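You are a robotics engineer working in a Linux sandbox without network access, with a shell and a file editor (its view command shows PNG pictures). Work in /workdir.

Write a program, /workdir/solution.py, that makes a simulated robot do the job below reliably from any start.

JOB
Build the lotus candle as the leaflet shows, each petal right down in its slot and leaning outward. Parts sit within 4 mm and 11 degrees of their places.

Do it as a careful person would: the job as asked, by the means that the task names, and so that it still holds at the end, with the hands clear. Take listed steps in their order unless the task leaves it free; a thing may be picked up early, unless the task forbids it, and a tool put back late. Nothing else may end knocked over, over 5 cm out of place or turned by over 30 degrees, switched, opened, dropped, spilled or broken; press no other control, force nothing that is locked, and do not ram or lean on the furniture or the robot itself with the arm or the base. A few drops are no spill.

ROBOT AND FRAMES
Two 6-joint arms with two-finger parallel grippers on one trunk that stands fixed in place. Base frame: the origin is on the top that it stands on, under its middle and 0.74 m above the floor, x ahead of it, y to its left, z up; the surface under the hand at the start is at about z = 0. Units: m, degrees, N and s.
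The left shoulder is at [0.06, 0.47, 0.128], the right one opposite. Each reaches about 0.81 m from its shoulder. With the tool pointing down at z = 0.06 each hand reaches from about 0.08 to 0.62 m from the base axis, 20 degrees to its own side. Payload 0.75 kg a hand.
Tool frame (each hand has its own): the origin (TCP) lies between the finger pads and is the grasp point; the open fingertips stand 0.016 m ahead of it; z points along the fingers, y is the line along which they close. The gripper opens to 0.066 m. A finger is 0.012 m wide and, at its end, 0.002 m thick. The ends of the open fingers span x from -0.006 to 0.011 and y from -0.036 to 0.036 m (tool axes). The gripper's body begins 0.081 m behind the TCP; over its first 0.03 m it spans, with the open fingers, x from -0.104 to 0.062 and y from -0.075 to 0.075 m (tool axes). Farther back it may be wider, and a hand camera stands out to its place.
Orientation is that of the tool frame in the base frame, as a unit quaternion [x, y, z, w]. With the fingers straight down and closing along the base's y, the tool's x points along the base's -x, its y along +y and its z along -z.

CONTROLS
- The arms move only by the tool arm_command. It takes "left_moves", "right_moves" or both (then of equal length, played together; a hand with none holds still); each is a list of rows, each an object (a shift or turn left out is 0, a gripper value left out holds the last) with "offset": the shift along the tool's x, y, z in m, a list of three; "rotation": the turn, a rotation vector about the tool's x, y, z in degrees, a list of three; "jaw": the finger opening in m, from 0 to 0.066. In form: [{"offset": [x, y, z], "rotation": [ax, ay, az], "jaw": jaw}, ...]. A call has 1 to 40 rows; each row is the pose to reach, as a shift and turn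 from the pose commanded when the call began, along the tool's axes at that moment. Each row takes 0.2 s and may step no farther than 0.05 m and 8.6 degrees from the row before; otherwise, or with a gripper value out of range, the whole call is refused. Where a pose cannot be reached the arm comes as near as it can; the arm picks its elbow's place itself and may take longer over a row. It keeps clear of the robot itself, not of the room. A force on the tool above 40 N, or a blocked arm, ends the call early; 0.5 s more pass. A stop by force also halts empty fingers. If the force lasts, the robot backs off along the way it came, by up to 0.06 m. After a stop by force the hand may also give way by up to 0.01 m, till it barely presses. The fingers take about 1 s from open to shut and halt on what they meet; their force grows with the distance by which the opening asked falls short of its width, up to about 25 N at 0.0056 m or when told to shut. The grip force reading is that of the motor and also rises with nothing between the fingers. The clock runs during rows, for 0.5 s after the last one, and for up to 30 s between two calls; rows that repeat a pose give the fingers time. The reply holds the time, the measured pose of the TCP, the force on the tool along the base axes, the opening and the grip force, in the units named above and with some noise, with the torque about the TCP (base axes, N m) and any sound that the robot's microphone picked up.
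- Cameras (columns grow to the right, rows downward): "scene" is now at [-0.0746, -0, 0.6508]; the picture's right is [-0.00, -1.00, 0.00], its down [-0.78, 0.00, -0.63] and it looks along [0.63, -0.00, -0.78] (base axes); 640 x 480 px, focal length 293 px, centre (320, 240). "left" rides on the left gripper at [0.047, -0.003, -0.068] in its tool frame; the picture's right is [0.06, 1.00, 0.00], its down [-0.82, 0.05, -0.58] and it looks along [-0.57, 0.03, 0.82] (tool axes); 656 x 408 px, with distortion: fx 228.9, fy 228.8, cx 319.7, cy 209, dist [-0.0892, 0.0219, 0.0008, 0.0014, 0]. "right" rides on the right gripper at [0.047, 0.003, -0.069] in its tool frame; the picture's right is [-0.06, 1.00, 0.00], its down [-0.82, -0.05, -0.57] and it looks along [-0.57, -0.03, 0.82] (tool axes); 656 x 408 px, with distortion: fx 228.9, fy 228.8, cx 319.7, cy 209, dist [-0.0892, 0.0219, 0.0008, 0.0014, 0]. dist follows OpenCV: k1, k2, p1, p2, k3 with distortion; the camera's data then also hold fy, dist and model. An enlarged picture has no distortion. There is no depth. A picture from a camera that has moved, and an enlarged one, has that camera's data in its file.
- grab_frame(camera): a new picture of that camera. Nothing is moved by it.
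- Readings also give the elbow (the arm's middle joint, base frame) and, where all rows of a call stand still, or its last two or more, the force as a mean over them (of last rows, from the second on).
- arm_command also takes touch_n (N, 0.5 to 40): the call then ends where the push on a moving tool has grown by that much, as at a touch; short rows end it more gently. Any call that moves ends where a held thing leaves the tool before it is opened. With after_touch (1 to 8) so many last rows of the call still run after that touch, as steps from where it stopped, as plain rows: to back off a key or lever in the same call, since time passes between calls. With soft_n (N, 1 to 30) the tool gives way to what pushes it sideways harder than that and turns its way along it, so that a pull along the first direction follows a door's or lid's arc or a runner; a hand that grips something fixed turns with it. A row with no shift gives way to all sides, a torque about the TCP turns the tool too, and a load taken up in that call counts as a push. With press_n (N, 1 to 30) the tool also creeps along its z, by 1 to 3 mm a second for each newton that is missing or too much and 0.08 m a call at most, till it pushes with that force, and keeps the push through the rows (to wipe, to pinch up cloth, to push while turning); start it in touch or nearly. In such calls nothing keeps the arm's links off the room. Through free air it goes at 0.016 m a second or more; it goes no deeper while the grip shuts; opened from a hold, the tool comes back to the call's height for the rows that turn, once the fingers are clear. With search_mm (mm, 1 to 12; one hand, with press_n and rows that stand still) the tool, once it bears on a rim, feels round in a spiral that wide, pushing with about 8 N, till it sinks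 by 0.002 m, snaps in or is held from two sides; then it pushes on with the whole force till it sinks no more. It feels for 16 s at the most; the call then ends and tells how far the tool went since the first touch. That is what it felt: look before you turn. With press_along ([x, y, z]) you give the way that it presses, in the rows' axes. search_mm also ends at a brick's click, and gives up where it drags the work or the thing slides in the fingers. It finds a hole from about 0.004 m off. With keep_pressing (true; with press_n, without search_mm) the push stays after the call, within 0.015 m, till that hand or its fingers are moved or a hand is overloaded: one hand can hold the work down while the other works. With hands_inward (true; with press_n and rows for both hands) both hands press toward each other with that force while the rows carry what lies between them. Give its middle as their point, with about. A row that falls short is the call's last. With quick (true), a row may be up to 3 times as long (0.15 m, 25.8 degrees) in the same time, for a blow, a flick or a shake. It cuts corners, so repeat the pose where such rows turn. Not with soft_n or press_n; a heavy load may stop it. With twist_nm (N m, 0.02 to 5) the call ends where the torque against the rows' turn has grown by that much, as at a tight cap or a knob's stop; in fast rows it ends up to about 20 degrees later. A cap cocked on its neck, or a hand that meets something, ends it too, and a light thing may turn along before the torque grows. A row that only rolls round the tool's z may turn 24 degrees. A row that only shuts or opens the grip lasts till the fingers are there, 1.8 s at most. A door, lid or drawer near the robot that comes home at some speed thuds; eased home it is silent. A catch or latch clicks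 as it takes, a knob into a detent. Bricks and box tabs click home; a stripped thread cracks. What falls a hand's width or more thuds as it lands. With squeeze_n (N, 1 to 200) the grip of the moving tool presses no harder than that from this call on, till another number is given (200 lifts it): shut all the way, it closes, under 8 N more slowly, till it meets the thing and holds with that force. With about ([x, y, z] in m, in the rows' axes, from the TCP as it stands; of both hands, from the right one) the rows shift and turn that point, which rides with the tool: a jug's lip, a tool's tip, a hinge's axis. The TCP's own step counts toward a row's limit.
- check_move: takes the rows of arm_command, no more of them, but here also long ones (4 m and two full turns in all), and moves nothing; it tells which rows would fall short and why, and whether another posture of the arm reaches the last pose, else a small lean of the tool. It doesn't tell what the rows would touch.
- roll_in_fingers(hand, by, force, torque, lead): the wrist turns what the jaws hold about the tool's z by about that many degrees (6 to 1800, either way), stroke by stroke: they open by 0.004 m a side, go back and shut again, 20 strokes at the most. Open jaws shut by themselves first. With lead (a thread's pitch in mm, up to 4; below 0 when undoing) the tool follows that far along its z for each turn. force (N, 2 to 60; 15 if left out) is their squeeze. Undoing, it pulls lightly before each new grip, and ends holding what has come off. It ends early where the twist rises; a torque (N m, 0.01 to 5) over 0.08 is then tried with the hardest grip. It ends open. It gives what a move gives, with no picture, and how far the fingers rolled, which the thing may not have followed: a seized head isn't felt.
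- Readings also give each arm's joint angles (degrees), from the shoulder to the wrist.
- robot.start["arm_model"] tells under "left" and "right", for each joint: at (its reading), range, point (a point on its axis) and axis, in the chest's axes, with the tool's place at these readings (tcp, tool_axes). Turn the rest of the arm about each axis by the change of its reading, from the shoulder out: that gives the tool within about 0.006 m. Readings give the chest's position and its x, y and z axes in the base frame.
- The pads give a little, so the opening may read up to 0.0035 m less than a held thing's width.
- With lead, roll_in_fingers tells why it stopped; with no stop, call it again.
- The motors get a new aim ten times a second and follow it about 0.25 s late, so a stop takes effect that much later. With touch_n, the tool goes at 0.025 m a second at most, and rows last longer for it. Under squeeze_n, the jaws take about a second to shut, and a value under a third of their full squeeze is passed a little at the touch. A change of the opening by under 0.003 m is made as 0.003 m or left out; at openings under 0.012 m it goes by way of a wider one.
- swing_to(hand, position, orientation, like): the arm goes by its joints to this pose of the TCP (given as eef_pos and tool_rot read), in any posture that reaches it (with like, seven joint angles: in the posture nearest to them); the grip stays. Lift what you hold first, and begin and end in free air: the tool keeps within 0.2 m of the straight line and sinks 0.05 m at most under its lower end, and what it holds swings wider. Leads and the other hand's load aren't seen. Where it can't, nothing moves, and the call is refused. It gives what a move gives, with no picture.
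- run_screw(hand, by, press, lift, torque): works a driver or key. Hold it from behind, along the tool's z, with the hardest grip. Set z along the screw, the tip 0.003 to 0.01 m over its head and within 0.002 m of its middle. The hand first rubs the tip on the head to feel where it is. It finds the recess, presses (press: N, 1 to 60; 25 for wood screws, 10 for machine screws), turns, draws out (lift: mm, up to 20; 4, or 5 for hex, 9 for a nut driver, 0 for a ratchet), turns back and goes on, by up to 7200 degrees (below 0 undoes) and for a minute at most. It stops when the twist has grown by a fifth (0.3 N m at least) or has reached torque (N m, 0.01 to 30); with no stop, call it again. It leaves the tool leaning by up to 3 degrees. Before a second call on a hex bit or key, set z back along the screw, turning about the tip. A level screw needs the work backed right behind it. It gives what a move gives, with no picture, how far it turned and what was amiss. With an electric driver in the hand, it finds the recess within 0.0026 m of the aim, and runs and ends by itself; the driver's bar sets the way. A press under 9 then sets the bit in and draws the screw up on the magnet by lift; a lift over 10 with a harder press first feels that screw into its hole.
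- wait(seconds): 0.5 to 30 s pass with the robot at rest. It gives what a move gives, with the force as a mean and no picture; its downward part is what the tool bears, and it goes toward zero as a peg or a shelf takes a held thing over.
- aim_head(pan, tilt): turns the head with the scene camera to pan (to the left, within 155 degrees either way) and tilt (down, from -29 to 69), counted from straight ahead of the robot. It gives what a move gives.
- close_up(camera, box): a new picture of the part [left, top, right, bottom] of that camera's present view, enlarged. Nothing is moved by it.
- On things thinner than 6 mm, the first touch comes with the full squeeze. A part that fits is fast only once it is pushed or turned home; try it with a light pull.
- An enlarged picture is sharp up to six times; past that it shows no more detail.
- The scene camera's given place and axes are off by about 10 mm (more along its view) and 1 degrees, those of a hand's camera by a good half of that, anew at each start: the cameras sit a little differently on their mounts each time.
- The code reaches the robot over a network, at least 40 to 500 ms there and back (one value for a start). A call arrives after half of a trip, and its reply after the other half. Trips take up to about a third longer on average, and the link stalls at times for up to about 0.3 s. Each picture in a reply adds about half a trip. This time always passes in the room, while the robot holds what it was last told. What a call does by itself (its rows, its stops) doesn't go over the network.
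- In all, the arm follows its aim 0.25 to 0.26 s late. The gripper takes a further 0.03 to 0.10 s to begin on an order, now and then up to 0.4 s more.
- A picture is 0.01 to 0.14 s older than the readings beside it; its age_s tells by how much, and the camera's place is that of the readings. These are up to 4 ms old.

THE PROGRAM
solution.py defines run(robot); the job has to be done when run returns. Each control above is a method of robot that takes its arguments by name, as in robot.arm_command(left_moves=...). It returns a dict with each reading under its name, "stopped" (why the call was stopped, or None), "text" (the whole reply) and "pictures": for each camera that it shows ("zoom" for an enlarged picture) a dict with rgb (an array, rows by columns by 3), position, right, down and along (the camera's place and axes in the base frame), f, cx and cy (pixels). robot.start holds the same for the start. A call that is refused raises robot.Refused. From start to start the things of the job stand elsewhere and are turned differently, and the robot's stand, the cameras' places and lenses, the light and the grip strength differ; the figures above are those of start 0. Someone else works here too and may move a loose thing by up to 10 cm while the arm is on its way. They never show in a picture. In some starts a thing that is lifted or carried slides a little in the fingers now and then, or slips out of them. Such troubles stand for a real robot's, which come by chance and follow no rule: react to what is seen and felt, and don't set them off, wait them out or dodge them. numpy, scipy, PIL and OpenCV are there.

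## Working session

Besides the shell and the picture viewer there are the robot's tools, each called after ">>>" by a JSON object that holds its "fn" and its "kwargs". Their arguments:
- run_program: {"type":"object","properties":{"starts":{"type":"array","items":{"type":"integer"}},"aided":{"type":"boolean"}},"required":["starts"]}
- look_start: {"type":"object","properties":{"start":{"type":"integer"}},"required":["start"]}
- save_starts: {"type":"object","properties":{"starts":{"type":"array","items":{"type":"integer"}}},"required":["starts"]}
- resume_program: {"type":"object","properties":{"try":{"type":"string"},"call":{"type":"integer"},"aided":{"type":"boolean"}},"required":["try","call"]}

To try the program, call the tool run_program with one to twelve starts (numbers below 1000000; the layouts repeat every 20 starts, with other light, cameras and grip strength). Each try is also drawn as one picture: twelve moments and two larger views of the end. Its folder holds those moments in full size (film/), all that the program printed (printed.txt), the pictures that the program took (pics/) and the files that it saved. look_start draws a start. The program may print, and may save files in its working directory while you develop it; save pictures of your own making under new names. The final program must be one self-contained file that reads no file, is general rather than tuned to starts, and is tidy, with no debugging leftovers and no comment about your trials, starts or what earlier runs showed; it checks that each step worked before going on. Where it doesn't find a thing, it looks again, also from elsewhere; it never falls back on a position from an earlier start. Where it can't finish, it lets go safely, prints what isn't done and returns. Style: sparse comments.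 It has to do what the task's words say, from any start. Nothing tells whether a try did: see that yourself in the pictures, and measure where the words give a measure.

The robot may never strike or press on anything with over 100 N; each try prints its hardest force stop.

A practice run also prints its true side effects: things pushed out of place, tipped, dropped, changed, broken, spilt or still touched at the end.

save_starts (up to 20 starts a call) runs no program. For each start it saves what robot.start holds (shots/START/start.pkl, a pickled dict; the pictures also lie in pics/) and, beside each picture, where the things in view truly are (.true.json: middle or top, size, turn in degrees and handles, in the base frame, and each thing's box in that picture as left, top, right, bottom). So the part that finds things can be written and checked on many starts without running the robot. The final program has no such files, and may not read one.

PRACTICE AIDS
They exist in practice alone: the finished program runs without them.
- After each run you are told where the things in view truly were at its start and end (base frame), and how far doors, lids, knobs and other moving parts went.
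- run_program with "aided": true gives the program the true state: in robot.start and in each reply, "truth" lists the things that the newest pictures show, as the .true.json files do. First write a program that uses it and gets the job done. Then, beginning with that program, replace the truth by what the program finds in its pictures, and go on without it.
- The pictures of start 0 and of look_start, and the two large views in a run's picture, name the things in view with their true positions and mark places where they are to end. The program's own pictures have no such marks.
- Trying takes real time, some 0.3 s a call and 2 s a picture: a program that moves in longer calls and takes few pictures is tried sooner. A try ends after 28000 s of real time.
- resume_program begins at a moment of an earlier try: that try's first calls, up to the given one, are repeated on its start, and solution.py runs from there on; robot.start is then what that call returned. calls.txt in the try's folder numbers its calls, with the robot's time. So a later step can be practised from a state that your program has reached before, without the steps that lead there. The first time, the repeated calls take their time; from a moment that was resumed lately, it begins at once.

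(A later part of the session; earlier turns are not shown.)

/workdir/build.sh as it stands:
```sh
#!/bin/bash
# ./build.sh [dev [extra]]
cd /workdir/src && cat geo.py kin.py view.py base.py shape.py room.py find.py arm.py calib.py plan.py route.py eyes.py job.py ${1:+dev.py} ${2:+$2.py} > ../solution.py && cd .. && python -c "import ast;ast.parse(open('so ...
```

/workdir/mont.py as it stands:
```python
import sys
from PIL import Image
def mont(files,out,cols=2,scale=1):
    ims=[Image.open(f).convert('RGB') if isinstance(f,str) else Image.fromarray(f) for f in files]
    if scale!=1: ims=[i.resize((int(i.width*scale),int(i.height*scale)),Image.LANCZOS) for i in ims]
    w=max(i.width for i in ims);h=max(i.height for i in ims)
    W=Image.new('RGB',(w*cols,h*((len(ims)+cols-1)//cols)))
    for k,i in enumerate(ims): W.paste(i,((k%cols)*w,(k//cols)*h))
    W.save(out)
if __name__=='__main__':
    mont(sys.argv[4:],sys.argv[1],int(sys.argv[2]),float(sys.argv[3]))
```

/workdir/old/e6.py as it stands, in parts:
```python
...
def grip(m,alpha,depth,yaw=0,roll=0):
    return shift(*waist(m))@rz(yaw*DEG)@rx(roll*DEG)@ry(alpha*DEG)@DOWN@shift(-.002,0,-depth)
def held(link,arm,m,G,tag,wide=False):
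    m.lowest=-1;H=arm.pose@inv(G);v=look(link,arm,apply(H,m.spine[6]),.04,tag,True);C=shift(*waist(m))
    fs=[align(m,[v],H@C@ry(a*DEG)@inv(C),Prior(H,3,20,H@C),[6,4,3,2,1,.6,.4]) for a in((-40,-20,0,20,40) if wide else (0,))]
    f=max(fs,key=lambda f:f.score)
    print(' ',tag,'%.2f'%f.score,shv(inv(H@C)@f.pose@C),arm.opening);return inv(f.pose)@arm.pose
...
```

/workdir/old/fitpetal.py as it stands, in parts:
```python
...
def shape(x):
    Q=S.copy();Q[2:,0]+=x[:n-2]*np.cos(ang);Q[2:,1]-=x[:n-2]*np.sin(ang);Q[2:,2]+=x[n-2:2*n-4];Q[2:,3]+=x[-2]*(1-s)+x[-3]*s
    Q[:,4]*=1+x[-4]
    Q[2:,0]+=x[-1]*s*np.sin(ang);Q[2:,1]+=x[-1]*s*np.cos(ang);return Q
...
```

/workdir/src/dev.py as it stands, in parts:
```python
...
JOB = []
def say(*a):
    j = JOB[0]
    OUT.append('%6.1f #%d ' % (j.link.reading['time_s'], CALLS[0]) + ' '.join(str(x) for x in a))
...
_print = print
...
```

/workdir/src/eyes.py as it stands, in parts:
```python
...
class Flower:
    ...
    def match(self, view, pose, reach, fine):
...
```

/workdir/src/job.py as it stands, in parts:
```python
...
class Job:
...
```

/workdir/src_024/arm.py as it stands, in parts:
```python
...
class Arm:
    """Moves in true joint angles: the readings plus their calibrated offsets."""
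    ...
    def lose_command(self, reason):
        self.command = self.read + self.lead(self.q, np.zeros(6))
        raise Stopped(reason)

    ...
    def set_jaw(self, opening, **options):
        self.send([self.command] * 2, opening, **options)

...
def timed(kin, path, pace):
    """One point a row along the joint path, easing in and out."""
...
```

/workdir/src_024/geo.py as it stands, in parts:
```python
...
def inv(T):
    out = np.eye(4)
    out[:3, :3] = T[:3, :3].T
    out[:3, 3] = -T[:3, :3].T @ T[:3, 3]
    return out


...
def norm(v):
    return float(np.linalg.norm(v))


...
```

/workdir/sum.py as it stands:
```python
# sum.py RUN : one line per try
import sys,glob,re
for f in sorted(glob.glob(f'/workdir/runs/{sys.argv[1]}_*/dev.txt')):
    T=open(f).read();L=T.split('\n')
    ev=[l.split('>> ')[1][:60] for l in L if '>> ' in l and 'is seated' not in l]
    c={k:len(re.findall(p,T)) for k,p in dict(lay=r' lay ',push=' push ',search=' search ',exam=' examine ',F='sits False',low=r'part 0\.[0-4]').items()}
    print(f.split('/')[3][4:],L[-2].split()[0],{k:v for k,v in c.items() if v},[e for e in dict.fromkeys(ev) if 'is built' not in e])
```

>>> {"fn": "run_program", "kwargs": {"starts": [40,41,42,43,44,45,46,47,48,49,50,59]}}

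```text
start 40: the program ran to its end; ended at 986 s after 581 calls; force stops 0; side effects: none; picture: runs/025_start40/film.png
truly, at the start (base frame, m): lotus base middle [0.342, 0.015, 0.026], turned -94.0 degrees; lotus petal middle [0.224, 0.357, 0.035], turned -99.0 degrees; lotus petal middle [0.212, 0.288, 0.035], turned -99.0 degrees; lotus petal middle [0.201, 0.219, 0.035], turned -99.0 degrees; lotus petal middle [0.321, 0.399, 0.002], turned 84.0 degrees; lotus petal middle [0.281, 0.277, 0.035], turned -99.0 degrees; lotus petal middle [0.27, 0.208, 0.035], turned -99.0 degrees; lotus petal middle [0.497, 0.228, 0.002], turned 56.0 degrees; lotus petal middle [0.342, 0.214, 0.035], turned -99.0 degrees; lotus petal middle [0.188, -0.28, 0.039], turned -57.0 degrees; lotus petal middle [0.226, -0.339, 0.039], turned -57.0 degrees; lotus petal middle [0.264, -0.398, 0.039], turned -57.0 degrees; lotus petal middle [0.247, -0.242, 0.039], turned -57.0 degrees; lotus petal middle [0.285, -0.301, 0.039], turned -57.0 degrees; lotus petal middle [0.323, -0.36, 0.039], turned -57.0 degrees; lotus petal middle [0.295, -0.201, 0.038], turned -57.0 degrees
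truly, at the end (base frame, m): lotus base middle [0.342, 0.015, 0.026], turned -94.0 degrees; lotus petal middle [0.257, -0.013, 0.04], turned 108.0 degrees; lotus petal middle [0.427, 0.043, 0.04], turned -72.0 degrees; lotus petal middle [0.314, 0.1, 0.04], turned 18.0 degrees; lotus petal middle [0.302, -0.065, 0.04], turned 153.0 degrees; lotus petal middle [0.383, 0.095, 0.04], turned -27.0 degrees; lotus petal middle [0.262, 0.056, 0.04], turned 63.0 degrees; lotus petal middle [0.421, -0.026, 0.04], turned -117.0 degrees; lotus petal middle [0.369, -0.07, 0.04], turned -162.0 degrees; lotus petal middle [0.368, -0.039, 0.057], turned -154.0 degrees; lotus petal middle [0.316, 0.07, 0.057], turned 26.0 degrees; lotus petal middle [0.402, 0.011, 0.057], turned -94.0 degrees; lotus petal middle [0.282, 0.019, 0.057], turned 86.0 degrees; lotus petal middle [0.307, -0.034, 0.057], turned 146.0 degrees; lotus petal middle [0.376, 0.064, 0.057], turned -34.0 degrees; lotus petal middle [0.366, 0.037, 0.069], turned -49.0 degrees
The lotus candle is built.
time 984 calls 581 seated 19

start 41: the program ran to its end; ended at 1078 s after 575 calls; force stops 0; side effects: none; picture: runs/025_start41/film.png
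truly, at the start (base frame, m): lotus base middle [0.286, 0.048, 0.026], turned -81.0 degrees; lotus petal middle [0.233, 0.366, 0.035], turned -90.0 degrees; lotus petal middle [0.233, 0.296, 0.035], turned -90.0 degrees; lotus petal middle [0.232, 0.226, 0.035], turned -90.0 degrees; lotus petal middle [0.288, 0.437, 0.002], turned 177.0 degrees; lotus petal middle [0.303, 0.296, 0.035], turned -90.0 degrees; lotus petal middle [0.302, 0.226, 0.035], turned -90.0 degrees; lotus petal middle [0.463, 0.396, 0.002], turned -161.0 degrees; lotus petal middle [0.372, 0.243, 0.035], turned -90.0 degrees; lotus petal middle [0.138, -0.207, 0.039], turned -71.0 degrees; lotus petal middle [0.16, -0.274, 0.039], turned -71.0 degrees; lotus petal middle [0.183, -0.34, 0.039], turned -71.0 degrees; lotus petal middle [0.204, -0.185, 0.039], turned -71.0 degrees; lotus petal middle [0.227, -0.251, 0.039], turned -71.0 degrees; lotus petal middle [0.249, -0.317, 0.039], turned -71.0 degrees; lotus petal middle [0.261, -0.156, 0.038], turned -71.0 degrees
truly, at the end (base frame, m): lotus base middle [0.286, 0.048, 0.026], turned -81.0 degrees; lotus petal middle [0.239, 0.124, 0.04], turned 32.0 degrees; lotus petal middle [0.21, 0.001, 0.04], turned 122.0 degrees; lotus petal middle [0.333, -0.028, 0.04], turned -148.0 degrees; lotus petal middle [0.374, 0.028, 0.04], turned -103.0 degrees; lotus petal middle [0.307, 0.135, 0.04], turned -13.0 degrees; lotus petal middle [0.199, 0.069, 0.04], turned 77.0 degrees; lotus petal middle [0.266, -0.039, 0.04], turned 167.0 degrees; lotus petal middle [0.362, 0.095, 0.04], turned -58.0 degrees; lotus petal middle [0.227, 0.039, 0.057], turned 99.0 degrees; lotus petal middle [0.249, 0.095, 0.057], turned 39.0 degrees; lotus petal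 middle [0.265, -0.008, 0.057], turned 159.0 degrees; lotus petal middle [0.324, 0.001, 0.057], turned -141.0 degrees; lotus petal middle [0.346, 0.057, 0.057], turned -81.0 degrees; lotus petal middle [0.307, 0.104, 0.057], turned -21.0 degrees; lotus petal middle [0.259, 0.067, 0.069], turned 54.0 degrees
The blue petal is not as expected; looking again.
Trouble: stopped in row 4 (left hand): the held thing left the tool; the commanded pose is now the measured one
The lotus candle is built.
time 1075 calls 575 seated 19

start 42: the program ran to its end; ended at 929 s after 529 calls; force stops 0; side effects: none; picture: runs/025_start42/film.png
truly, at the start (base frame, m): lotus base middle [0.311, -0.083, 0.026], turned -95.0 degrees; lotus petal middle [0.253, 0.236, 0.035], turned -89.0 degrees; lotus petal middle [0.254, 0.166, 0.035], turned -89.0 degrees; lotus petal middle [0.255, 0.096, 0.035], turned -89.0 degrees; lotus petal middle [0.349, 0.36, 0.002], turned -65.0 degrees; lotus petal middle [0.324, 0.167, 0.035], turned -89.0 degrees; lotus petal middle [0.325, 0.097, 0.035], turned -89.0 degrees; lotus petal middle [0.443, 0.228, 0.002], turned -3.0 degrees; lotus petal middle [0.394, 0.116, 0.035], turned -89.0 degrees; lotus petal middle [0.286, -0.265, 0.039], turned -86.0 degrees; lotus petal middle [0.29, -0.335, 0.039], turned -86.0 degrees; lotus petal middle [0.157, -0.344, 0.002], turned -111.0 degrees; lotus petal middle [0.356, -0.26, 0.039], turned -86.0 degrees; lotus petal middle [0.36, -0.33, 0.039], turned -86.0 degrees; lotus petal middle [0.364, -0.4, 0.039], turned -86.0 degrees; lotus petal middle [0.418, -0.248, 0.038], turned -86.0 degrees
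truly, at the end (base frame, m): lotus base middle [0.311, -0.083, 0.026], turned -95.0 degrees; lotus petal middle [0.232, -0.042, 0.04], turned 63.0 degrees; lotus petal middle [0.284, 0.002, 0.04], turned 18.0 degrees; lotus petal middle [0.397, -0.056, 0.04], turned -72.0 degrees; lotus petal middle [0.339, -0.168, 0.04], turned -162.0 degrees; lotus petal middle [0.27, -0.162, 0.04], turned 153.0 degrees; lotus petal middle [0.226, -0.11, 0.04], turned 108.0 degrees; lotus petal middle [0.391, -0.124, 0.04], turned -117.0 degrees; lotus petal middle [0.352, -0.003, 0.04], turned -27.0 degrees; lotus petal middle [0.346, -0.034, 0.057], turned -35.0 degrees; lotus petal middle [0.252, -0.078, 0.057], turned 85.0 degrees; lotus petal middle [0.285, -0.029, 0.057], turned 25.0 degrees; lotus petal middle [0.337, -0.137, 0.057], turned -155.0 degrees; lotus petal middle [0.277, -0.132, 0.057], turned 145.0 degrees; lotus petal middle [0.371, -0.088, 0.057], turned -95.0 degrees; lotus petal middle [0.29, -0.058, 0.069], turned 40.0 degrees
The lotus candle is built.
time 928 calls 529 seated 19

start 43: the program ran to its end; ended at 889 s after 508 calls; force stops 0; side effects: none; picture: runs/025_start43/film.png
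truly, at the start (base frame, m): lotus base middle [0.287, -0.074, 0.026], turned -88.0 degrees; lotus petal middle [0.231, 0.261, 0.035], turned -86.0 degrees; lotus petal middle [0.236, 0.191, 0.035], turned -86.0 degrees; lotus petal middle [0.241, 0.121, 0.035], turned -86.0 degrees; lotus petal middle [0.132, 0.338, 0.002], turned -32.0 degrees; lotus petal middle [0.306, 0.196, 0.035], turned -86.0 degrees; lotus petal middle [0.311, 0.126, 0.035], turned -86.0 degrees; lotus petal middle [0.277, 0.429, 0.002], turned 41.0 degrees; lotus petal middle [0.38, 0.148, 0.035], turned -86.0 degrees; lotus petal middle [0.215, -0.245, 0.021], turned -91.0 degrees; lotus petal middle [0.239, -0.319, 0.039], turned -90.0 degrees; lotus petal middle [0.239, -0.389, 0.039], turned -90.0 degrees; lotus petal middle [0.31, -0.249, 0.039], turned -90.0 degrees; lotus petal middle [0.309, -0.319, 0.039], turned -90.0 degrees; lotus petal middle [0.309, -0.389, 0.039], turned -90.0 degrees; lotus petal middle [0.373, -0.241, 0.038], turned -90.0 degrees
truly, at the end (base frame, m): lotus base middle [0.287, -0.074, 0.026], turned -88.0 degrees; lotus petal middle [0.205, -0.111, 0.04], turned 115.0 degrees; lotus petal middle [0.249, 0.007, 0.04], turned 25.0 degrees; lotus petal middle [0.325, -0.155, 0.04], turned -155.0 degrees; lotus petal middle [0.371, -0.105, 0.04], turned -110.0 degrees; lotus petal middle [0.368, -0.036, 0.04], turned -65.0 degrees; lotus petal middle [0.202, -0.043, 0.04], turned 70.0 degrees; lotus petal middle [0.256, -0.158, 0.04], turned 160.0 degrees; lotus petal middle [0.318, 0.01, 0.04], turned -20.0 degrees; lotus petal middle [0.259, -0.127, 0.057], turned 152.0 degrees; lotus petal middle [0.315, -0.021, 0.057], turned -28.0 degrees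; lotus petal middle [0.254, -0.023, 0.057], turned 32.0 degrees; lotus petal middle [0.227, -0.076, 0.057], turned 92.0 degrees; lotus petal middle [0.319, -0.125, 0.057], turned -148.0 degrees; lotus petal middle [0.347, -0.071, 0.057], turned -88.0 degrees; lotus petal middle [0.263, -0.051, 0.069], turned 47.0 degrees
The lotus candle is built.
time 887 calls 508 seated 19

start 44: the program ran to its end; ended at 902 s after 532 calls; force stops 0; side effects: none; picture: runs/025_start44/film.png
truly, at the start (base frame, m): lotus base middle [0.333, 0.007, 0.026], turned -95.0 degrees; lotus petal middle [0.27, 0.327, 0.035], turned -92.0 degrees; lotus petal middle [0.267, 0.257, 0.035], turned -92.0 degrees; lotus petal middle [0.264, 0.187, 0.035], turned -92.0 degrees; lotus petal middle [0.382, 0.392, 0.002], turned -165.0 degrees; lotus petal middle [0.337, 0.254, 0.035], turned -92.0 degrees; lotus petal middle [0.334, 0.184, 0.035], turned -92.0 degrees; lotus petal middle [0.552, 0.226, 0.004], turned 179.0 degrees; lotus petal middle [0.405, 0.199, 0.035], turned -92.0 degrees; lotus petal middle [0.151, -0.239, 0.039], turned -71.0 degrees; lotus petal middle [0.174, -0.305, 0.039], turned -71.0 degrees; lotus petal middle [0.196, -0.372, 0.039], turned -71.0 degrees; lotus petal middle [0.218, -0.216, 0.039], turned -71.0 degrees; lotus petal middle [0.24, -0.283, 0.039], turned -71.0 degrees; lotus petal middle [0.262, -0.349, 0.039], turned -71.0 degrees; lotus petal middle [0.275, -0.188, 0.038], turned -71.0 degrees
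truly, at the end (base frame, m): lotus base middle [0.333, 0.007, 0.026], turned -95.0 degrees; lotus petal middle [0.419, 0.034, 0.04], turned -73.0 degrees; lotus petal middle [0.375, 0.087, 0.04], turned -28.0 degrees; lotus petal middle [0.248, -0.02, 0.04], turned 107.0 degrees; lotus petal middle [0.36, -0.078, 0.04], turned -163.0 degrees; lotus petal middle [0.254, 0.049, 0.04], turned 62.0 degrees; lotus petal middle [0.292, -0.072, 0.04], turned 152.0 degrees; lotus petal middle [0.412, -0.035, 0.04], turned -118.0 degrees; lotus petal middle [0.307, 0.093, 0.04], turned 17.0 degrees; lotus petal middle [0.359, -0.047, 0.057], turned -155.0 degrees; lotus petal middle [0.368, 0.057, 0.057], turned -35.0 degrees; lotus petal middle [0.274, 0.013, 0.057], turned 85.0 degrees; lotus petal middle [0.299, -0.042, 0.057], turned 145.0 degrees; lotus petal middle [0.393, 0.003, 0.057], turned -95.0 degrees; lotus petal middle [0.308, 0.062, 0.057], turned 25.0 degrees; lotus petal middle [0.308, -0.014, 0.069], turned 130.0 degrees
The lotus candle is built.
time 900 calls 532 seated 19

start 45: the program ran to its end; ended at 844 s after 475 calls; force stops 0; side effects: none; picture: runs/025_start45/film.png
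truly, at the start (base frame, m): lotus base middle [0.345, -0.021, 0.026], turned -95.0 degrees; lotus petal middle [0.288, 0.326, 0.035], turned -90.0 degrees; lotus petal middle [0.224, 0.263, 0.002], turned -19.0 degrees; lotus petal middle [0.287, 0.186, 0.035], turned -90.0 degrees; lotus petal middle [0.358, 0.326, 0.035], turned -90.0 degrees; lotus petal middle [0.357, 0.256, 0.035], turned -90.0 degrees; lotus petal middle [0.357, 0.186, 0.035], turned -90.0 degrees; lotus petal middle [0.369, 0.447, 0.002], turned -62.0 degrees; lotus petal middle [0.427, 0.203, 0.035], turned -90.0 degrees; lotus petal middle [0.247, -0.214, 0.039], turned -92.0 degrees; lotus petal middle [0.245, -0.284, 0.039], turned -92.0 degrees; lotus petal middle [0.243, -0.354, 0.039], turned -92.0 degrees; lotus petal middle [0.317, -0.216, 0.039], turned -92.0 degrees; lotus petal middle [0.315, -0.286, 0.039], turned -92.0 degrees; lotus petal middle [0.313, -0.356, 0.039], turned -92.0 degrees; lotus petal middle [0.381, -0.21, 0.038], turned -92.0 degrees
truly, at the end (base frame, m): lotus base middle [0.345, -0.021, 0.026], turned -95.0 degrees; lotus petal middle [0.43, 0.007, 0.04], turned -72.0 degrees; lotus petal middle [0.425, -0.061, 0.04], turned -117.0 degrees; lotus petal middle [0.385, 0.059, 0.04], turned -27.0 degrees; lotus petal middle [0.26, -0.049, 0.04], turned 108.0 degrees; lotus petal middle [0.372, -0.106, 0.04], turned -162.0 degrees; lotus petal middle [0.265, 0.02, 0.04], turned 63.0 degrees; lotus petal middle [0.304, -0.1, 0.04], turned 153.0 degrees; lotus petal middle [0.317, 0.064, 0.04], turned 18.0 degrees; lotus petal middle [0.285, -0.016, 0.057], turned 85.0 degrees; lotus petal middle [0.319, 0.033, 0.057], turned 25.0 degrees; lotus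 petal middle [0.379, 0.028, 0.057], turned -35.0 degrees; lotus petal middle [0.37, -0.075, 0.057], turned -155.0 degrees; lotus petal middle [0.311, -0.07, 0.057], turned 145.0 degrees; lotus petal middle [0.405, -0.025, 0.057], turned -95.0 degrees; lotus petal middle [0.323, 0.004, 0.069], turned 40.0 degrees
The lotus candle is built.
time 842 calls 475 seated 19

start 46: the program ran to its end; ended at 778 s after 500 calls; force stops 0; side effects: none; picture: runs/025_start46/film.png
truly, at the start (base frame, m): lotus base middle [0.347, 0.004, 0.026], turned -92.0 degrees; lotus petal middle [0.232, 0.36, 0.035], turned -109.0 degrees; lotus petal middle [0.209, 0.294, 0.035], turned -109.0 degrees; lotus petal middle [0.187, 0.228, 0.035], turned -109.0 degrees; lotus petal middle [0.298, 0.338, 0.035], turned -109.0 degrees; lotus petal middle [0.276, 0.272, 0.035], turned -109.0 degrees; lotus petal middle [0.253, 0.205, 0.035], turned -109.0 degrees; lotus petal middle [0.466, 0.361, 0.002], turned 115.0 degrees; lotus petal middle [0.325, 0.199, 0.035], turned -109.0 degrees; lotus petal middle [0.272, -0.198, 0.039], turned -100.0 degrees; lotus petal middle [0.233, -0.262, 0.021], turned -92.0 degrees; lotus petal middle [0.248, -0.336, 0.039], turned -100.0 degrees; lotus petal middle [0.341, -0.211, 0.039], turned -100.0 degrees; lotus petal middle [0.329, -0.279, 0.039], turned -100.0 degrees; lotus petal middle [0.317, -0.348, 0.039], turned -100.0 degrees; lotus petal middle [0.405, -0.213, 0.038], turned -100.0 degrees
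truly, at the end (base frame, m): lotus base middle [0.347, 0.004, 0.026], turned -92.0 degrees; lotus petal middle [0.315, 0.087, 0.04], turned 21.0 degrees; lotus petal middle [0.43, 0.035, 0.04], turned -69.0 degrees; lotus petal middle [0.378, -0.08, 0.04], turned -159.0 degrees; lotus petal middle [0.265, 0.04, 0.04], turned 66.0 degrees; lotus petal middle [0.31, -0.078, 0.04], turned 156.0 degrees; lotus petal middle [0.263, -0.029, 0.04], turned 111.0 degrees; lotus petal middle [0.428, -0.033, 0.04], turned -114.0 degrees; lotus petal middle [0.383, 0.085, 0.04], turned -24.0 degrees; lotus petal middle [0.375, -0.049, 0.057], turned -152.0 degrees; lotus petal middle [0.407, 0.002, 0.057], turned -92.0 degrees; lotus petal middle [0.287, 0.005, 0.057], turned 88.0 degrees; lotus petal middle [0.379, 0.054, 0.057], turned -32.0 degrees; lotus petal middle [0.318, 0.056, 0.057], turned 28.0 degrees; lotus petal middle [0.315, -0.047, 0.057], turned 148.0 degrees; lotus petal middle [0.324, 0.027, 0.069], turned 43.0 degrees
The lotus candle is built.
time 778 calls 500 seated 19

start 47: the program ran to its end; ended at 950 s after 493 calls; force stops 0; side effects: none; picture: runs/025_start47/film.png
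truly, at the start (base frame, m): lotus base middle [0.297, -0.04, 0.026], turned -90.0 degrees; lotus petal middle [0.111, 0.271, 0.035], turned -75.0 degrees; lotus petal middle [0.129, 0.204, 0.035], turned -75.0 degrees; lotus petal middle [0.148, 0.136, 0.035], turned -75.0 degrees; lotus petal middle [0.178, 0.29, 0.035], turned -75.0 degrees; lotus petal middle [0.197, 0.222, 0.035], turned -75.0 degrees; lotus petal middle [0.215, 0.155, 0.035], turned -75.0 degrees; lotus petal middle [0.535, 0.241, 0.002], turned -72.0 degrees; lotus petal middle [0.278, 0.19, 0.035], turned -75.0 degrees; lotus petal middle [0.164, -0.236, 0.002], turned -152.0 degrees; lotus petal middle [0.232, -0.337, 0.039], turned -83.0 degrees; lotus petal middle [0.241, -0.406, 0.039], turned -83.0 degrees; lotus petal middle [0.293, -0.259, 0.039], turned -83.0 degrees; lotus petal middle [0.302, -0.328, 0.039], turned -83.0 degrees; lotus petal middle [0.31, -0.398, 0.039], turned -83.0 degrees; lotus petal middle [0.355, -0.242, 0.038], turned -83.0 degrees
truly, at the end (base frame, m): lotus base middle [0.297, -0.04, 0.026], turned -90.0 degrees; lotus petal middle [0.331, 0.042, 0.04], turned -22.0 degrees; lotus petal middle [0.331, -0.123, 0.04], turned -157.0 degrees; lotus petal middle [0.214, -0.075, 0.04], turned 113.0 degrees; lotus petal middle [0.262, 0.042, 0.04], turned 23.0 degrees; lotus petal middle [0.214, -0.006, 0.04], turned 68.0 degrees; lotus petal middle [0.38, -0.074, 0.04], turned -112.0 degrees; lotus petal middle [0.262, -0.123, 0.04], turned 158.0 degrees; lotus petal middle [0.379, -0.006, 0.04], turned -67.0 degrees; lotus petal middle [0.267, -0.093, 0.057], turned 150.0 degrees; lotus petal middle [0.326, 0.012, 0.057], turned -30.0 degrees; lotus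 petal middle [0.267, 0.012, 0.057], turned 30.0 degrees; lotus petal middle [0.237, -0.041, 0.057], turned 90.0 degrees; lotus petal middle [0.327, -0.092, 0.057], turned -150.0 degrees; lotus petal middle [0.357, -0.04, 0.057], turned -90.0 degrees; lotus petal middle [0.32, -0.064, 0.069], turned -135.0 degrees
The lotus candle is built.
time 947 calls 493 seated 19

start 48: the program ran to its end; ended at 932 s after 533 calls; force stops 0; side effects: none; picture: runs/025_start48/film.png
truly, at the start (base frame, m): lotus base middle [0.287, 0.015, 0.026], turned -89.0 degrees; lotus petal middle [0.241, 0.356, 0.035], turned -83.0 degrees; lotus petal middle [0.249, 0.286, 0.035], turned -83.0 degrees; lotus petal middle [0.257, 0.217, 0.035], turned -83.0 degrees; lotus petal middle [0.305, 0.399, 0.019], turned -132.0 degrees; lotus petal middle [0.319, 0.294, 0.035], turned -83.0 degrees; lotus petal middle [0.327, 0.225, 0.035], turned -83.0 degrees; lotus petal middle [0.476, 0.278, 0.002], turned -174.0 degrees; lotus petal middle [0.394, 0.25, 0.035], turned -83.0 degrees; lotus petal middle [0.232, -0.194, 0.039], turned -106.0 degrees; lotus petal middle [0.214, -0.261, 0.039], turned -106.0 degrees; lotus petal middle [0.195, -0.329, 0.039], turned -106.0 degrees; lotus petal middle [0.3, -0.213, 0.039], turned -106.0 degrees; lotus petal middle [0.281, -0.28, 0.039], turned -106.0 degrees; lotus petal middle [0.262, -0.348, 0.039], turned -106.0 degrees; lotus petal middle [0.363, -0.221, 0.038], turned -106.0 degrees
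truly, at the end (base frame, m): lotus base middle [0.287, 0.015, 0.026], turned -89.0 degrees; lotus petal middle [0.323, -0.067, 0.04], turned -156.0 degrees; lotus petal middle [0.369, 0.051, 0.04], turned -66.0 degrees; lotus petal middle [0.252, 0.097, 0.04], turned 24.0 degrees; lotus petal middle [0.254, -0.068, 0.04], turned 159.0 degrees; lotus petal middle [0.205, -0.021, 0.04], turned 114.0 degrees; lotus petal middle [0.32, 0.098, 0.04], turned -21.0 degrees; lotus petal middle [0.371, -0.017, 0.04], turned -111.0 degrees; lotus petal middle [0.204, 0.048, 0.04], turned 69.0 degrees; lotus petal middle [0.227, 0.014, 0.057], turned 91.0 degrees; lotus petal middle [0.317, 0.067, 0.057], turned -29.0 degrees; lotus petal middle [0.318, -0.037, 0.057], turned -149.0 degrees; lotus petal middle [0.256, 0.066, 0.057], turned 31.0 degrees; lotus petal middle [0.259, -0.038, 0.057], turned 151.0 degrees; lotus petal middle [0.347, 0.016, 0.057], turned -89.0 degrees; lotus petal middle [0.264, 0.038, 0.069], turned 46.0 degrees
The lotus candle is built.
time 930 calls 533 seated 19

start 49: the program ran to its end; ended at 836 s after 498 calls; force stops 0; side effects: none; picture: runs/025_start49/film.png
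truly, at the start (base frame, m): lotus base middle [0.335, -0.095, 0.026], turned -84.0 degrees; lotus petal middle [0.276, 0.23, 0.035], turned -90.0 degrees; lotus petal middle [0.276, 0.16, 0.035], turned -90.0 degrees; lotus petal middle [0.276, 0.09, 0.035], turned -90.0 degrees; lotus petal middle [0.255, 0.348, 0.002], turned 42.0 degrees; lotus petal middle [0.346, 0.16, 0.035], turned -90.0 degrees; lotus petal middle [0.346, 0.09, 0.035], turned -90.0 degrees; lotus petal middle [0.47, 0.311, 0.002], turned -172.0 degrees; lotus petal middle [0.416, 0.107, 0.035], turned -90.0 degrees; lotus petal middle [0.237, -0.308, 0.039], turned -92.0 degrees; lotus petal middle [0.235, -0.378, 0.039], turned -92.0 degrees; lotus petal middle [0.233, -0.448, 0.039], turned -92.0 degrees; lotus petal middle [0.307, -0.31, 0.039], turned -92.0 degrees; lotus petal middle [0.305, -0.38, 0.039], turned -92.0 degrees; lotus petal middle [0.303, -0.45, 0.039], turned -92.0 degrees; lotus petal middle [0.37, -0.303, 0.038], turned -92.0 degrees
truly, at the end (base frame, m): lotus base middle [0.335, -0.095, 0.026], turned -84.0 degrees; lotus petal middle [0.293, -0.017, 0.04], turned 28.0 degrees; lotus petal middle [0.25, -0.07, 0.04], turned 73.0 degrees; lotus petal middle [0.414, -0.053, 0.04], turned -62.0 degrees; lotus petal middle [0.421, -0.121, 0.04], turned -107.0 degrees; lotus petal middle [0.362, -0.01, 0.04], turned -17.0 degrees; lotus petal middle [0.31, -0.181, 0.04], turned 163.0 degrees; lotus petal middle [0.378, -0.174, 0.04], turned -152.0 degrees; lotus petal middle [0.257, -0.138, 0.04], turned 118.0 degrees; lotus petal middle [0.311, -0.15, 0.057], turned 156.0 degrees; lotus petal middle [0.36, -0.04, 0.057], turned -24.0 degrees; lotus petal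 middle [0.395, -0.089, 0.057], turned -84.0 degrees; lotus petal middle [0.371, -0.144, 0.057], turned -144.0 degrees; lotus petal middle [0.276, -0.101, 0.057], turned 96.0 degrees; lotus petal middle [0.3, -0.047, 0.057], turned 36.0 degrees; lotus petal middle [0.356, -0.07, 0.069], turned -39.0 degrees
The lotus candle is built.
time 835 calls 498 seated 19

start 50: the program ran to its end; ended at 1090 s after 547 calls; force stops 0; side effects: none; picture: runs/025_start50/film.png
truly, at the start (base frame, m): lotus base middle [0.29, -0.094, 0.026], turned -90.0 degrees; lotus petal middle [0.276, 0.23, 0.035], turned -90.0 degrees; lotus petal middle [0.14, 0.057, 0.002], turned 129.0 degrees; lotus petal middle [0.276, 0.09, 0.035], turned -90.0 degrees; lotus petal middle [0.202, 0.304, 0.002], turned 180.0 degrees; lotus petal middle [0.346, 0.16, 0.035], turned -90.0 degrees; lotus petal middle [0.346, 0.09, 0.035], turned -90.0 degrees; lotus petal middle [0.439, 0.175, 0.019], turned 118.0 degrees; lotus petal middle [0.416, 0.107, 0.035], turned -90.0 degrees; lotus petal middle [0.189, -0.288, 0.002], turned -82.0 degrees; lotus petal middle [0.281, -0.369, 0.039], turned -93.0 degrees; lotus petal middle [0.227, -0.441, 0.015], turned -114.0 degrees; lotus petal middle [0.355, -0.303, 0.039], turned -93.0 degrees; lotus petal middle [0.351, -0.373, 0.039], turned -93.0 degrees; lotus petal middle [0.348, -0.443, 0.039], turned -93.0 degrees; lotus petal middle [0.418, -0.297, 0.038], turned -93.0 degrees
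truly, at the end (base frame, m): lotus base middle [0.29, -0.094, 0.026], turned -90.0 degrees; lotus petal middle [0.256, -0.011, 0.04], turned 22.0 degrees; lotus petal middle [0.372, -0.129, 0.04], turned -113.0 degrees; lotus petal middle [0.207, -0.128, 0.04], turned 112.0 degrees; lotus petal middle [0.323, -0.177, 0.04], turned -158.0 degrees; lotus petal middle [0.325, -0.012, 0.04], turned -23.0 degrees; lotus petal middle [0.373, -0.061, 0.04], turned -68.0 degrees; lotus petal middle [0.255, -0.177, 0.04], turned 157.0 degrees; lotus petal middle [0.207, -0.059, 0.04], turned 67.0 degrees; lotus petal middle [0.26, -0.042, 0.057], turned 30.0 degrees; lotus petal middle [0.32, -0.042, 0.057], turned -30.0 degrees; lotus petal middle [0.259, -0.146, 0.057], turned 150.0 degrees; lotus petal middle [0.319, -0.147, 0.057], turned -150.0 degrees; lotus petal middle [0.35, -0.095, 0.057], turned -90.0 degrees; lotus petal middle [0.23, -0.094, 0.057], turned 90.0 degrees; lotus petal middle [0.313, -0.071, 0.069], turned -45.0 degrees
The lotus candle is built.
time 1087 calls 547 seated 19

start 59: the program ran to its end; ended at 1079 s after 577 calls; force stops 0; side effects: none; picture: runs/025_start59/film.png
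truly, at the start (base frame, m): lotus base middle [0.293, -0.029, 0.026], turned -95.0 degrees; lotus petal middle [0.226, 0.28, 0.035], turned -90.0 degrees; lotus petal middle [0.226, 0.21, 0.035], turned -90.0 degrees; lotus petal middle [0.226, 0.14, 0.035], turned -90.0 degrees; lotus petal middle [0.194, 0.355, 0.002], turned 94.0 degrees; lotus petal middle [0.296, 0.21, 0.035], turned -90.0 degrees; lotus petal middle [0.296, 0.14, 0.035], turned -90.0 degrees; lotus petal middle [0.487, 0.271, 0.002], turned 159.0 degrees; lotus petal middle [0.366, 0.157, 0.035], turned -90.0 degrees; lotus petal middle [0.19, -0.256, 0.002], turned -177.0 degrees; lotus petal middle [0.238, -0.306, 0.039], turned -96.0 degrees; lotus petal middle [0.119, -0.357, 0.002], turned 114.0 degrees; lotus petal middle [0.315, -0.244, 0.039], turned -96.0 degrees; lotus petal middle [0.308, -0.314, 0.039], turned -96.0 degrees; lotus petal middle [0.3, -0.383, 0.039], turned -96.0 degrees; lotus petal middle [0.379, -0.242, 0.038], turned -96.0 degrees
truly, at the end (base frame, m): lotus base middle [0.293, -0.029, 0.026], turned -95.0 degrees; lotus petal middle [0.266, 0.056, 0.04], turned 17.0 degrees; lotus petal middle [0.32, -0.114, 0.04], turned -163.0 degrees; lotus petal middle [0.378, -0.002, 0.04], turned -73.0 degrees; lotus petal middle [0.372, -0.071, 0.04], turned -118.0 degrees; lotus petal middle [0.334, 0.05, 0.04], turned -28.0 degrees; lotus petal middle [0.214, 0.013, 0.04], turned 62.0 degrees; lotus petal middle [0.251, -0.108, 0.04], turned 152.0 degrees; lotus petal middle [0.208, -0.056, 0.04], turned 107.0 degrees; lotus petal middle [0.353, -0.034, 0.057], turned -95.0 degrees; lotus petal middle [0.327, 0.02, 0.057], turned -35.0 degrees; lotus petal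 middle [0.258, -0.078, 0.057], turned 145.0 degrees; lotus petal middle [0.233, -0.023, 0.057], turned 85.0 degrees; lotus petal middle [0.268, 0.025, 0.057], turned 25.0 degrees; lotus petal middle [0.319, -0.083, 0.057], turned -155.0 degrees; lotus petal middle [0.318, -0.008, 0.069], turned -50.0 degrees
The lotus candle is built.
time 1077 calls 577 seated 19
```

```bash
cd /workdir && cp -r src src_025 && python sum.py 025 && ls runs/025_start40 runs/025_start40/film && cat > ends.py <<'E'
# ends.py RUN : last close view of the flower of each try
import sys,glob,cv2,json,numpy as np,re
from mont import mont
ims=[]
for d in sorted(glob.glob(f'/workdir/runs/{sys.argv[1]}_*')):
    fs=sorted(glob.glob(d+'/pics/*.png'),key=lambda f:int(re.match(r'\d+',f.split('/')[-1]).group()))
    im=cv2.imread(fs[-1])[...,::-1];h,w=im.shape[:2];im=im[:,(w-h)//2:(w+h)//2].copy();im=cv2.resize(im,(400,400),interpolation=cv2.INTER_AREA)
    cv2.putText(im,d.split('start')[1],(5,30),0,1,(255,0,0),2);ims.append(im)
mont(ims,'v/a.png',4,.85)
E
python ends.py 025
```

```text
start40 984.0 {'lay': 1, 'exam': 3, 'F': 3} []
start41 1075.1 {'lay': 1, 'exam': 4, 'low': 1} ['The blue petal is not as expected; looking again.', 'Trouble: stopped in row 4 (left hand): the held thing left t']
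start42 928.0 {'lay': 1, 'push': 1, 'exam': 5} []
start43 887.3 {'lay': 2, 'exam': 4} []
start44 900.3 {'lay': 1, 'exam': 3, 'F': 1} []
start45 841.9 {'lay': 1, 'exam': 3} []
start46 777.6 {'exam': 3, 'F': 1} []
start47 947.2 {'lay': 2, 'exam': 3, 'F': 1} []
start48 929.8 {'lay': 1, 'exam': 3} []
start49 834.9 {'lay': 1, 'exam': 3, 'F': 1} []
start50 1086.9 {'lay': 1, 'exam': 6, 'F': 2} []
start59 1077.1 {'lay': 4, 'exam': 5, 'F': 2} []
runs/025_start40:
calls.txt
dev.txt
film
film.png
log.pkl
pics
printed.txt
solution.py

runs/025_start40/film:
00_0s.png
01_31s.png
02_77s.png
03_107s.png
04_176s.png
05_230s.png
06_331s.png
07_413s.png
08_569s.png
09_707s.png
10_919s.png
11_986s.png
```

View /workdir/v/a.png

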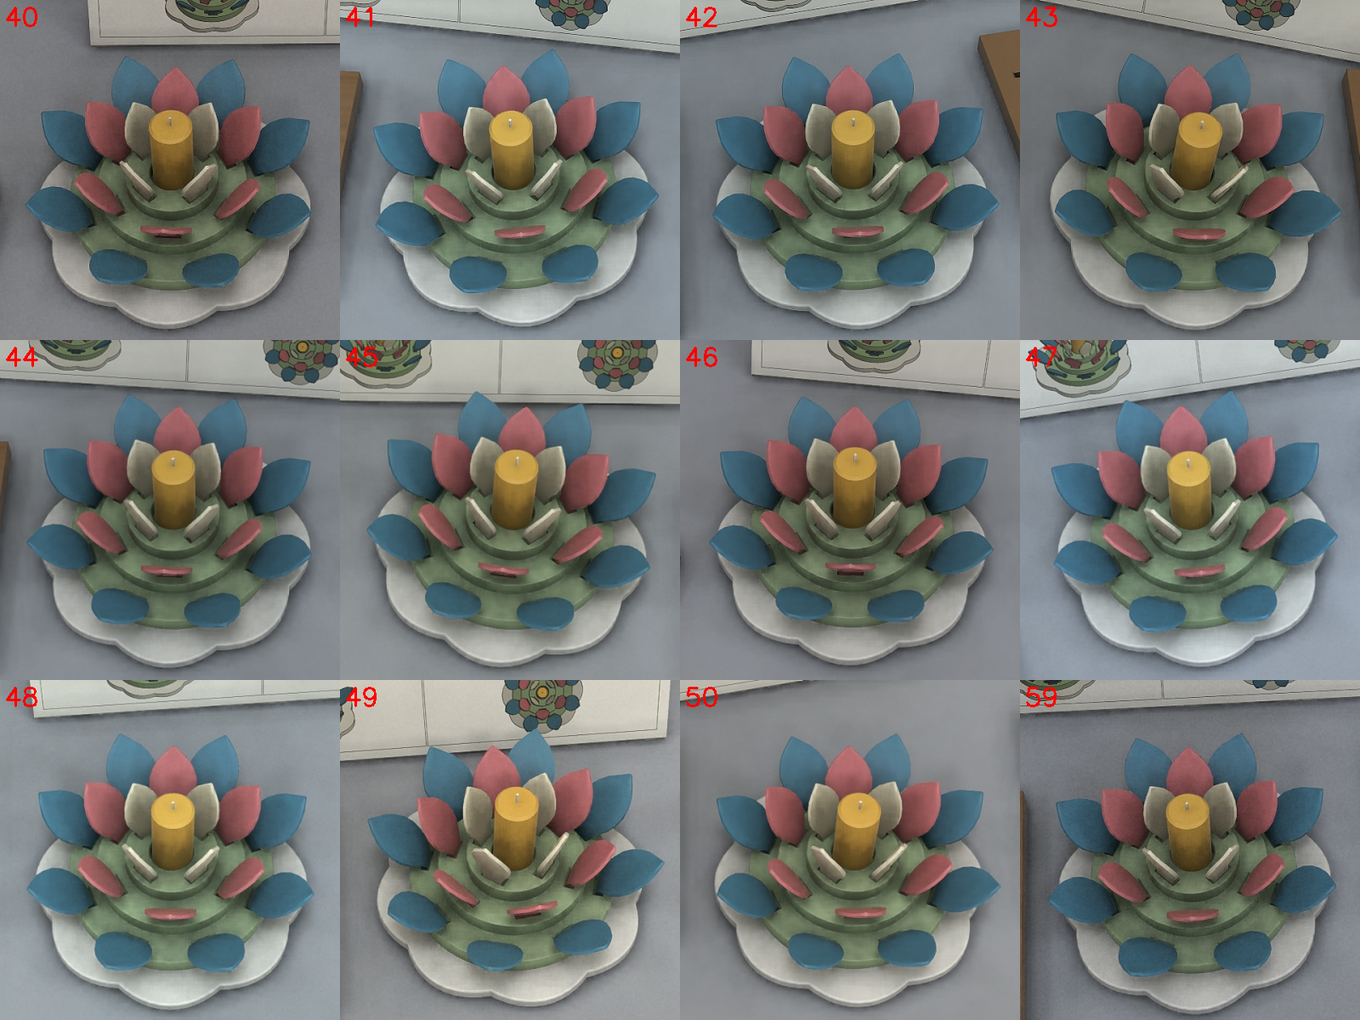

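```bash
cd /workdir && grep -n "not as expected\|Trouble" runs/025_start41/dev.txt; n=$(grep -n "not as expected" runs/025_start41/dev.txt | cut -d: -f1); sed -n "$((n-3)),$((n+12))p" runs/025_start41/dev.txt | cut -c1-200; echo ...;  n=$(grep -n "Trouble" runs/025_start41/dev.txt | cut -d: -f1); sed -n "$((n-10)),$((n+14))p" runs/025_start41/dev.txt | cut -c1-230; echo; for s in 40 44 46 47 49 50 59; do echo == $s; grep -A4 "sits False" runs/025_start$s/dev.txt | grep "sits" | cut -c1-100; done
```

```text
121: 389.0 #183 >> The blue petal is not as expected; looking again.
143: 448.3 #214 >> Trouble: stopped in row 4 (left hand): the held thing left the tool; the commanded pose is now the measured one
 374.2 #180 >> The blue petal is seated (6 of 19).
 374.2 #180 plan 3s left R [270.2 390.7 8.2|109.0 3.6 -0.3]->('blue', 5) p-10 k0.0 c0.0 open13
 389.0 #183   v68 part 0.01 n71 [0.1 0.1 0.0|0.0 -0.0 -0.0]
 389.0 #183 >> The blue petal is not as expected; looking again.
 389.0 #183 examine 
 396.8 #187    part_at 0.92
 396.8 #187 identify 0s [69, 70] ('[283.4 469.7 1.5|-92.8 53.1 -0.0]', False)
 396.8 #187 plan 3s left L [283.4 469.7 1.5|-92.8 53.1 -0.0]->('blue', 7) p-29 k0.0 c1.1 open13
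 411.2 #190   v71 part 0.99 n87 [-0.6 -0.5 -0.5|0.0 -0.8 -0.1]
 417.2 #193   jaw 0.0 -> 39.9
 419.2 #194   glide miss [-1.3 -1.   1.2]
 419.2 #195   v72 part 0.98 n83 [-0.0 -0.7 0.0|0.3 0.3 0.3]
 419.2 #195 seat ('blue', 7)
 425.1 #197   v73 part 1.00 n84 [0.2 0.0 -0.2|-0.0 0.1 -0.1]
 425.1 #198   v74 base 0.90 n125 [-0.5 0.4 0.2|-0.0 -0.1 0.0]
 429.0 #200   v75 part 0.80 n84 [-0.2 -0.0 0.3|0.1 0.9 0.1]
...
 429.0 #200   v75 part 0.80 n84 [-0.2 -0.0 0.3|0.1 0.9 0.1]
 429.0 #200   v75 base 0.94 n53 [0.2 0.3 0.5|0.1 0.0 0.0]
 435.3 #205   v76 part 0.78 n85 [1.3 -0.1 -5.8|-0.3 -0.1 -0.3]
 435.3 #205   v76 base 0.82 n50 [0.3 0.3 0.3|0.1 0.1 0.1]
 437.3 #206   glide miss [ 1.2  0.5 -2. ]
 438.7 #207   glide miss [ 1.5 -0.4 -1.6]
 441.5 #210   v77 part 0.87 n82 [0.0 -0.0 0.0|-0.0 0.6 0.0]
 441.5 #210   v77 base 0.84 n49 [0.3 0.3 0.2|0.1 0.1 0.1]
 443.5 #211   glide miss [ 1.4 -1.8  2.6]
 448.3 #214 CALL arm_command stopped in row 4 (left hand): the held thing left the tool; the commanded pose is now the measured one []
 448.3 #214 >> Trouble: stopped in row 4 (left hand): the held thing left the tool; the commanded pose is now the measured one
 448.3 #214 recover 
 457.3 #223   v79 base 0.90 n685 [0.3 0.1 -0.5|-0.0 0.1 0.1]
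 457.3 #224 survey 2s v80 2 blL(369,28) blL(458,391) piR(133,-208) piR(200,-185) piR(246,-318) piR(223,-251) piR(156,-274) piR(179,-340) whR(257,-156) whR(275,-206) whR(292,-255) whR(309,-305) waL(132,-64) seated 6
 457.3 #224 examine 
 471.6 #228    part_at 1.13
 471.6 #228   sits True [-0.1 0.4 0.8|0.2 2.9 -0.2]
 471.6 #228 identify 0s [81, 82] ('[350.4 33.3 14.1|-13.2 2.9 0.2]', False)
 471.6 #228   sits True [-0.1 0.4 0.8|0.2 2.9 -0.2]
 471.6 #228 plan 6s left L [445.4 428.7 1.6|-69.2 52.7 1.4]->('table', ('blue', 5)) p-79 k0.0 c0.2 open13
 483.4 #230   v83 part 0.96 n90 [-1.4 0.2 0.1|-0.4 0.5 -0.3]
 492.6 #235   jaw 0.0 -> 40.1
 494.6 #237   v84 part 0.97 n78 [-0.2 0.3 -0.3|-0.0 -0.0 0.1]
 494.6 #237 lay [113.9 160.4 2.5|150.0 53.9 0.0]
 506.5 #239   v85 part 0.99 n77 [0.2 -0.0 0.1|0.1 0.2 0.0]

== 40
 583.8 #312   sits False [0.3 0.6 3.1|0.5 0.9 1.1]
 586.2 #314   sits True [0.1 -0.1 -0.1|0.1 -0.0 0.6]
 805.2 #457   sits False [-0.2 0.8 2.6|0.5 1.5 -0.1]
 807.7 #459   sits True [-0.2 0.8 0.2|-0.2 1.4 -1.0]
 846.1 #485   sits False [-0.9 0.8 10.0|0.1 0.1 0.5]
== 44
 373.3 #201   sits False [0.1 0.7 1.8|1.0 1.5 0.6]
 375.6 #203   sits True [-0.1 0.8 -0.5|0.4 2.7 0.1]
== 46
 527.5 #332   sits False [-0.3 0.2 1.8|0.1 1.0 0.8]
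 529.4 #334   sits True [-0.3 -0.1 -0.2|-0.0 -0.6 0.5]
== 47
 415.3 #213   sits False [0.1 1.3 1.8|0.6 -1.9 0.2]
 417.8 #215   sits True [0.6 1.4 -0.5|0.5 -0.5 0.3]
== 49
 463.2 #248   sits False [0.1 0.6 2.3|0.0 3.9 -0.2]
 465.9 #250   sits True [0.2 0.4 -0.6|0.3 0.4 0.0]
== 50
 360.5 #168   sits False [-0.8 -0.6 2.2|-0.1 2.9 -0.1]
 364.0 #170   sits True [-0.3 -0.7 0.3|-0.3 1.1 -0.2]
 403.7 #189   sits False [-0.3 -0.2 2.2|0.0 1.8 0.3]
 406.4 #191   sits True [0.3 -0.1 0.4|0.5 0.1 0.4]
== 59
 247.0 #131   sits False [0.4 0.1 2.5|-0.1 -0.2 -0.2]
 248.9 #133   sits True [0.4 0.5 -0.4|0.3 0.1 0.2]
1011.7 #530   sits False [-0.6 1.4 10.1|0.7 0.3 -0.3]
```

```bash
cd /workdir && cat > src/x1.py <<'E'


# ---- experiment: let parts fall on the way
_follow = Arm.follow
X = {}
def xfollow(self, *legs, **k):
    j = JOB[0]
    if not X:
        rng = X['rng'] = np.random.default_rng(int(abs(sum(j.link.robot.start['left_eef_pos'])) * 1e6))
        X['at'] = {int(n): int(rng.choice([0, 0, 1, 1, 2])) for n in (rng.integers(2, 9), rng.integers(9, 14), rng.integers(14, 18))}
    n = len(j.room.seated)
    if j.held and j.held.arm is self and j.seating_now is not None:
        j.seating_now += 1
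        if X['at'].get(n) == j.seating_now - 1:
            k = X['at'].pop(n)
            pts = []
            for path, pace in legs: pts += timed(self.kin, [pts[-1] if pts else self.q] + list(path), pace)
            _follow(self, (pts[:max(int(len(pts) * X['rng'].uniform(.1, 1)), 1)], min(l[1] for l in legs)))
            P = self.pose @ inv(j.held.grip.pose)
            _print('DROP', j.held.part.shape.kind, n, 'leg', k, np.round(P[:3, 3] * 1e3), 'from base %.0f' % (norm((P - j.room.base)[:2, 3]) * 1e3))
            say('DROP'); self.set_jaw(j.held.grip.opening); self.set_jaw(0.0)
            self.lose_command('dropped')
    return _follow(self, *legs, **k)
Arm.follow = xfollow
Job.seating_now = None
_seat = Job.seat
def xseat(self, *a):
    self.seating_now = 0
    try: return _seat(self, *a)
    finally: self.seating_now = None
Job.seat = xseat
E
./build.sh dev x1
```

```text
2763 solution.py
```

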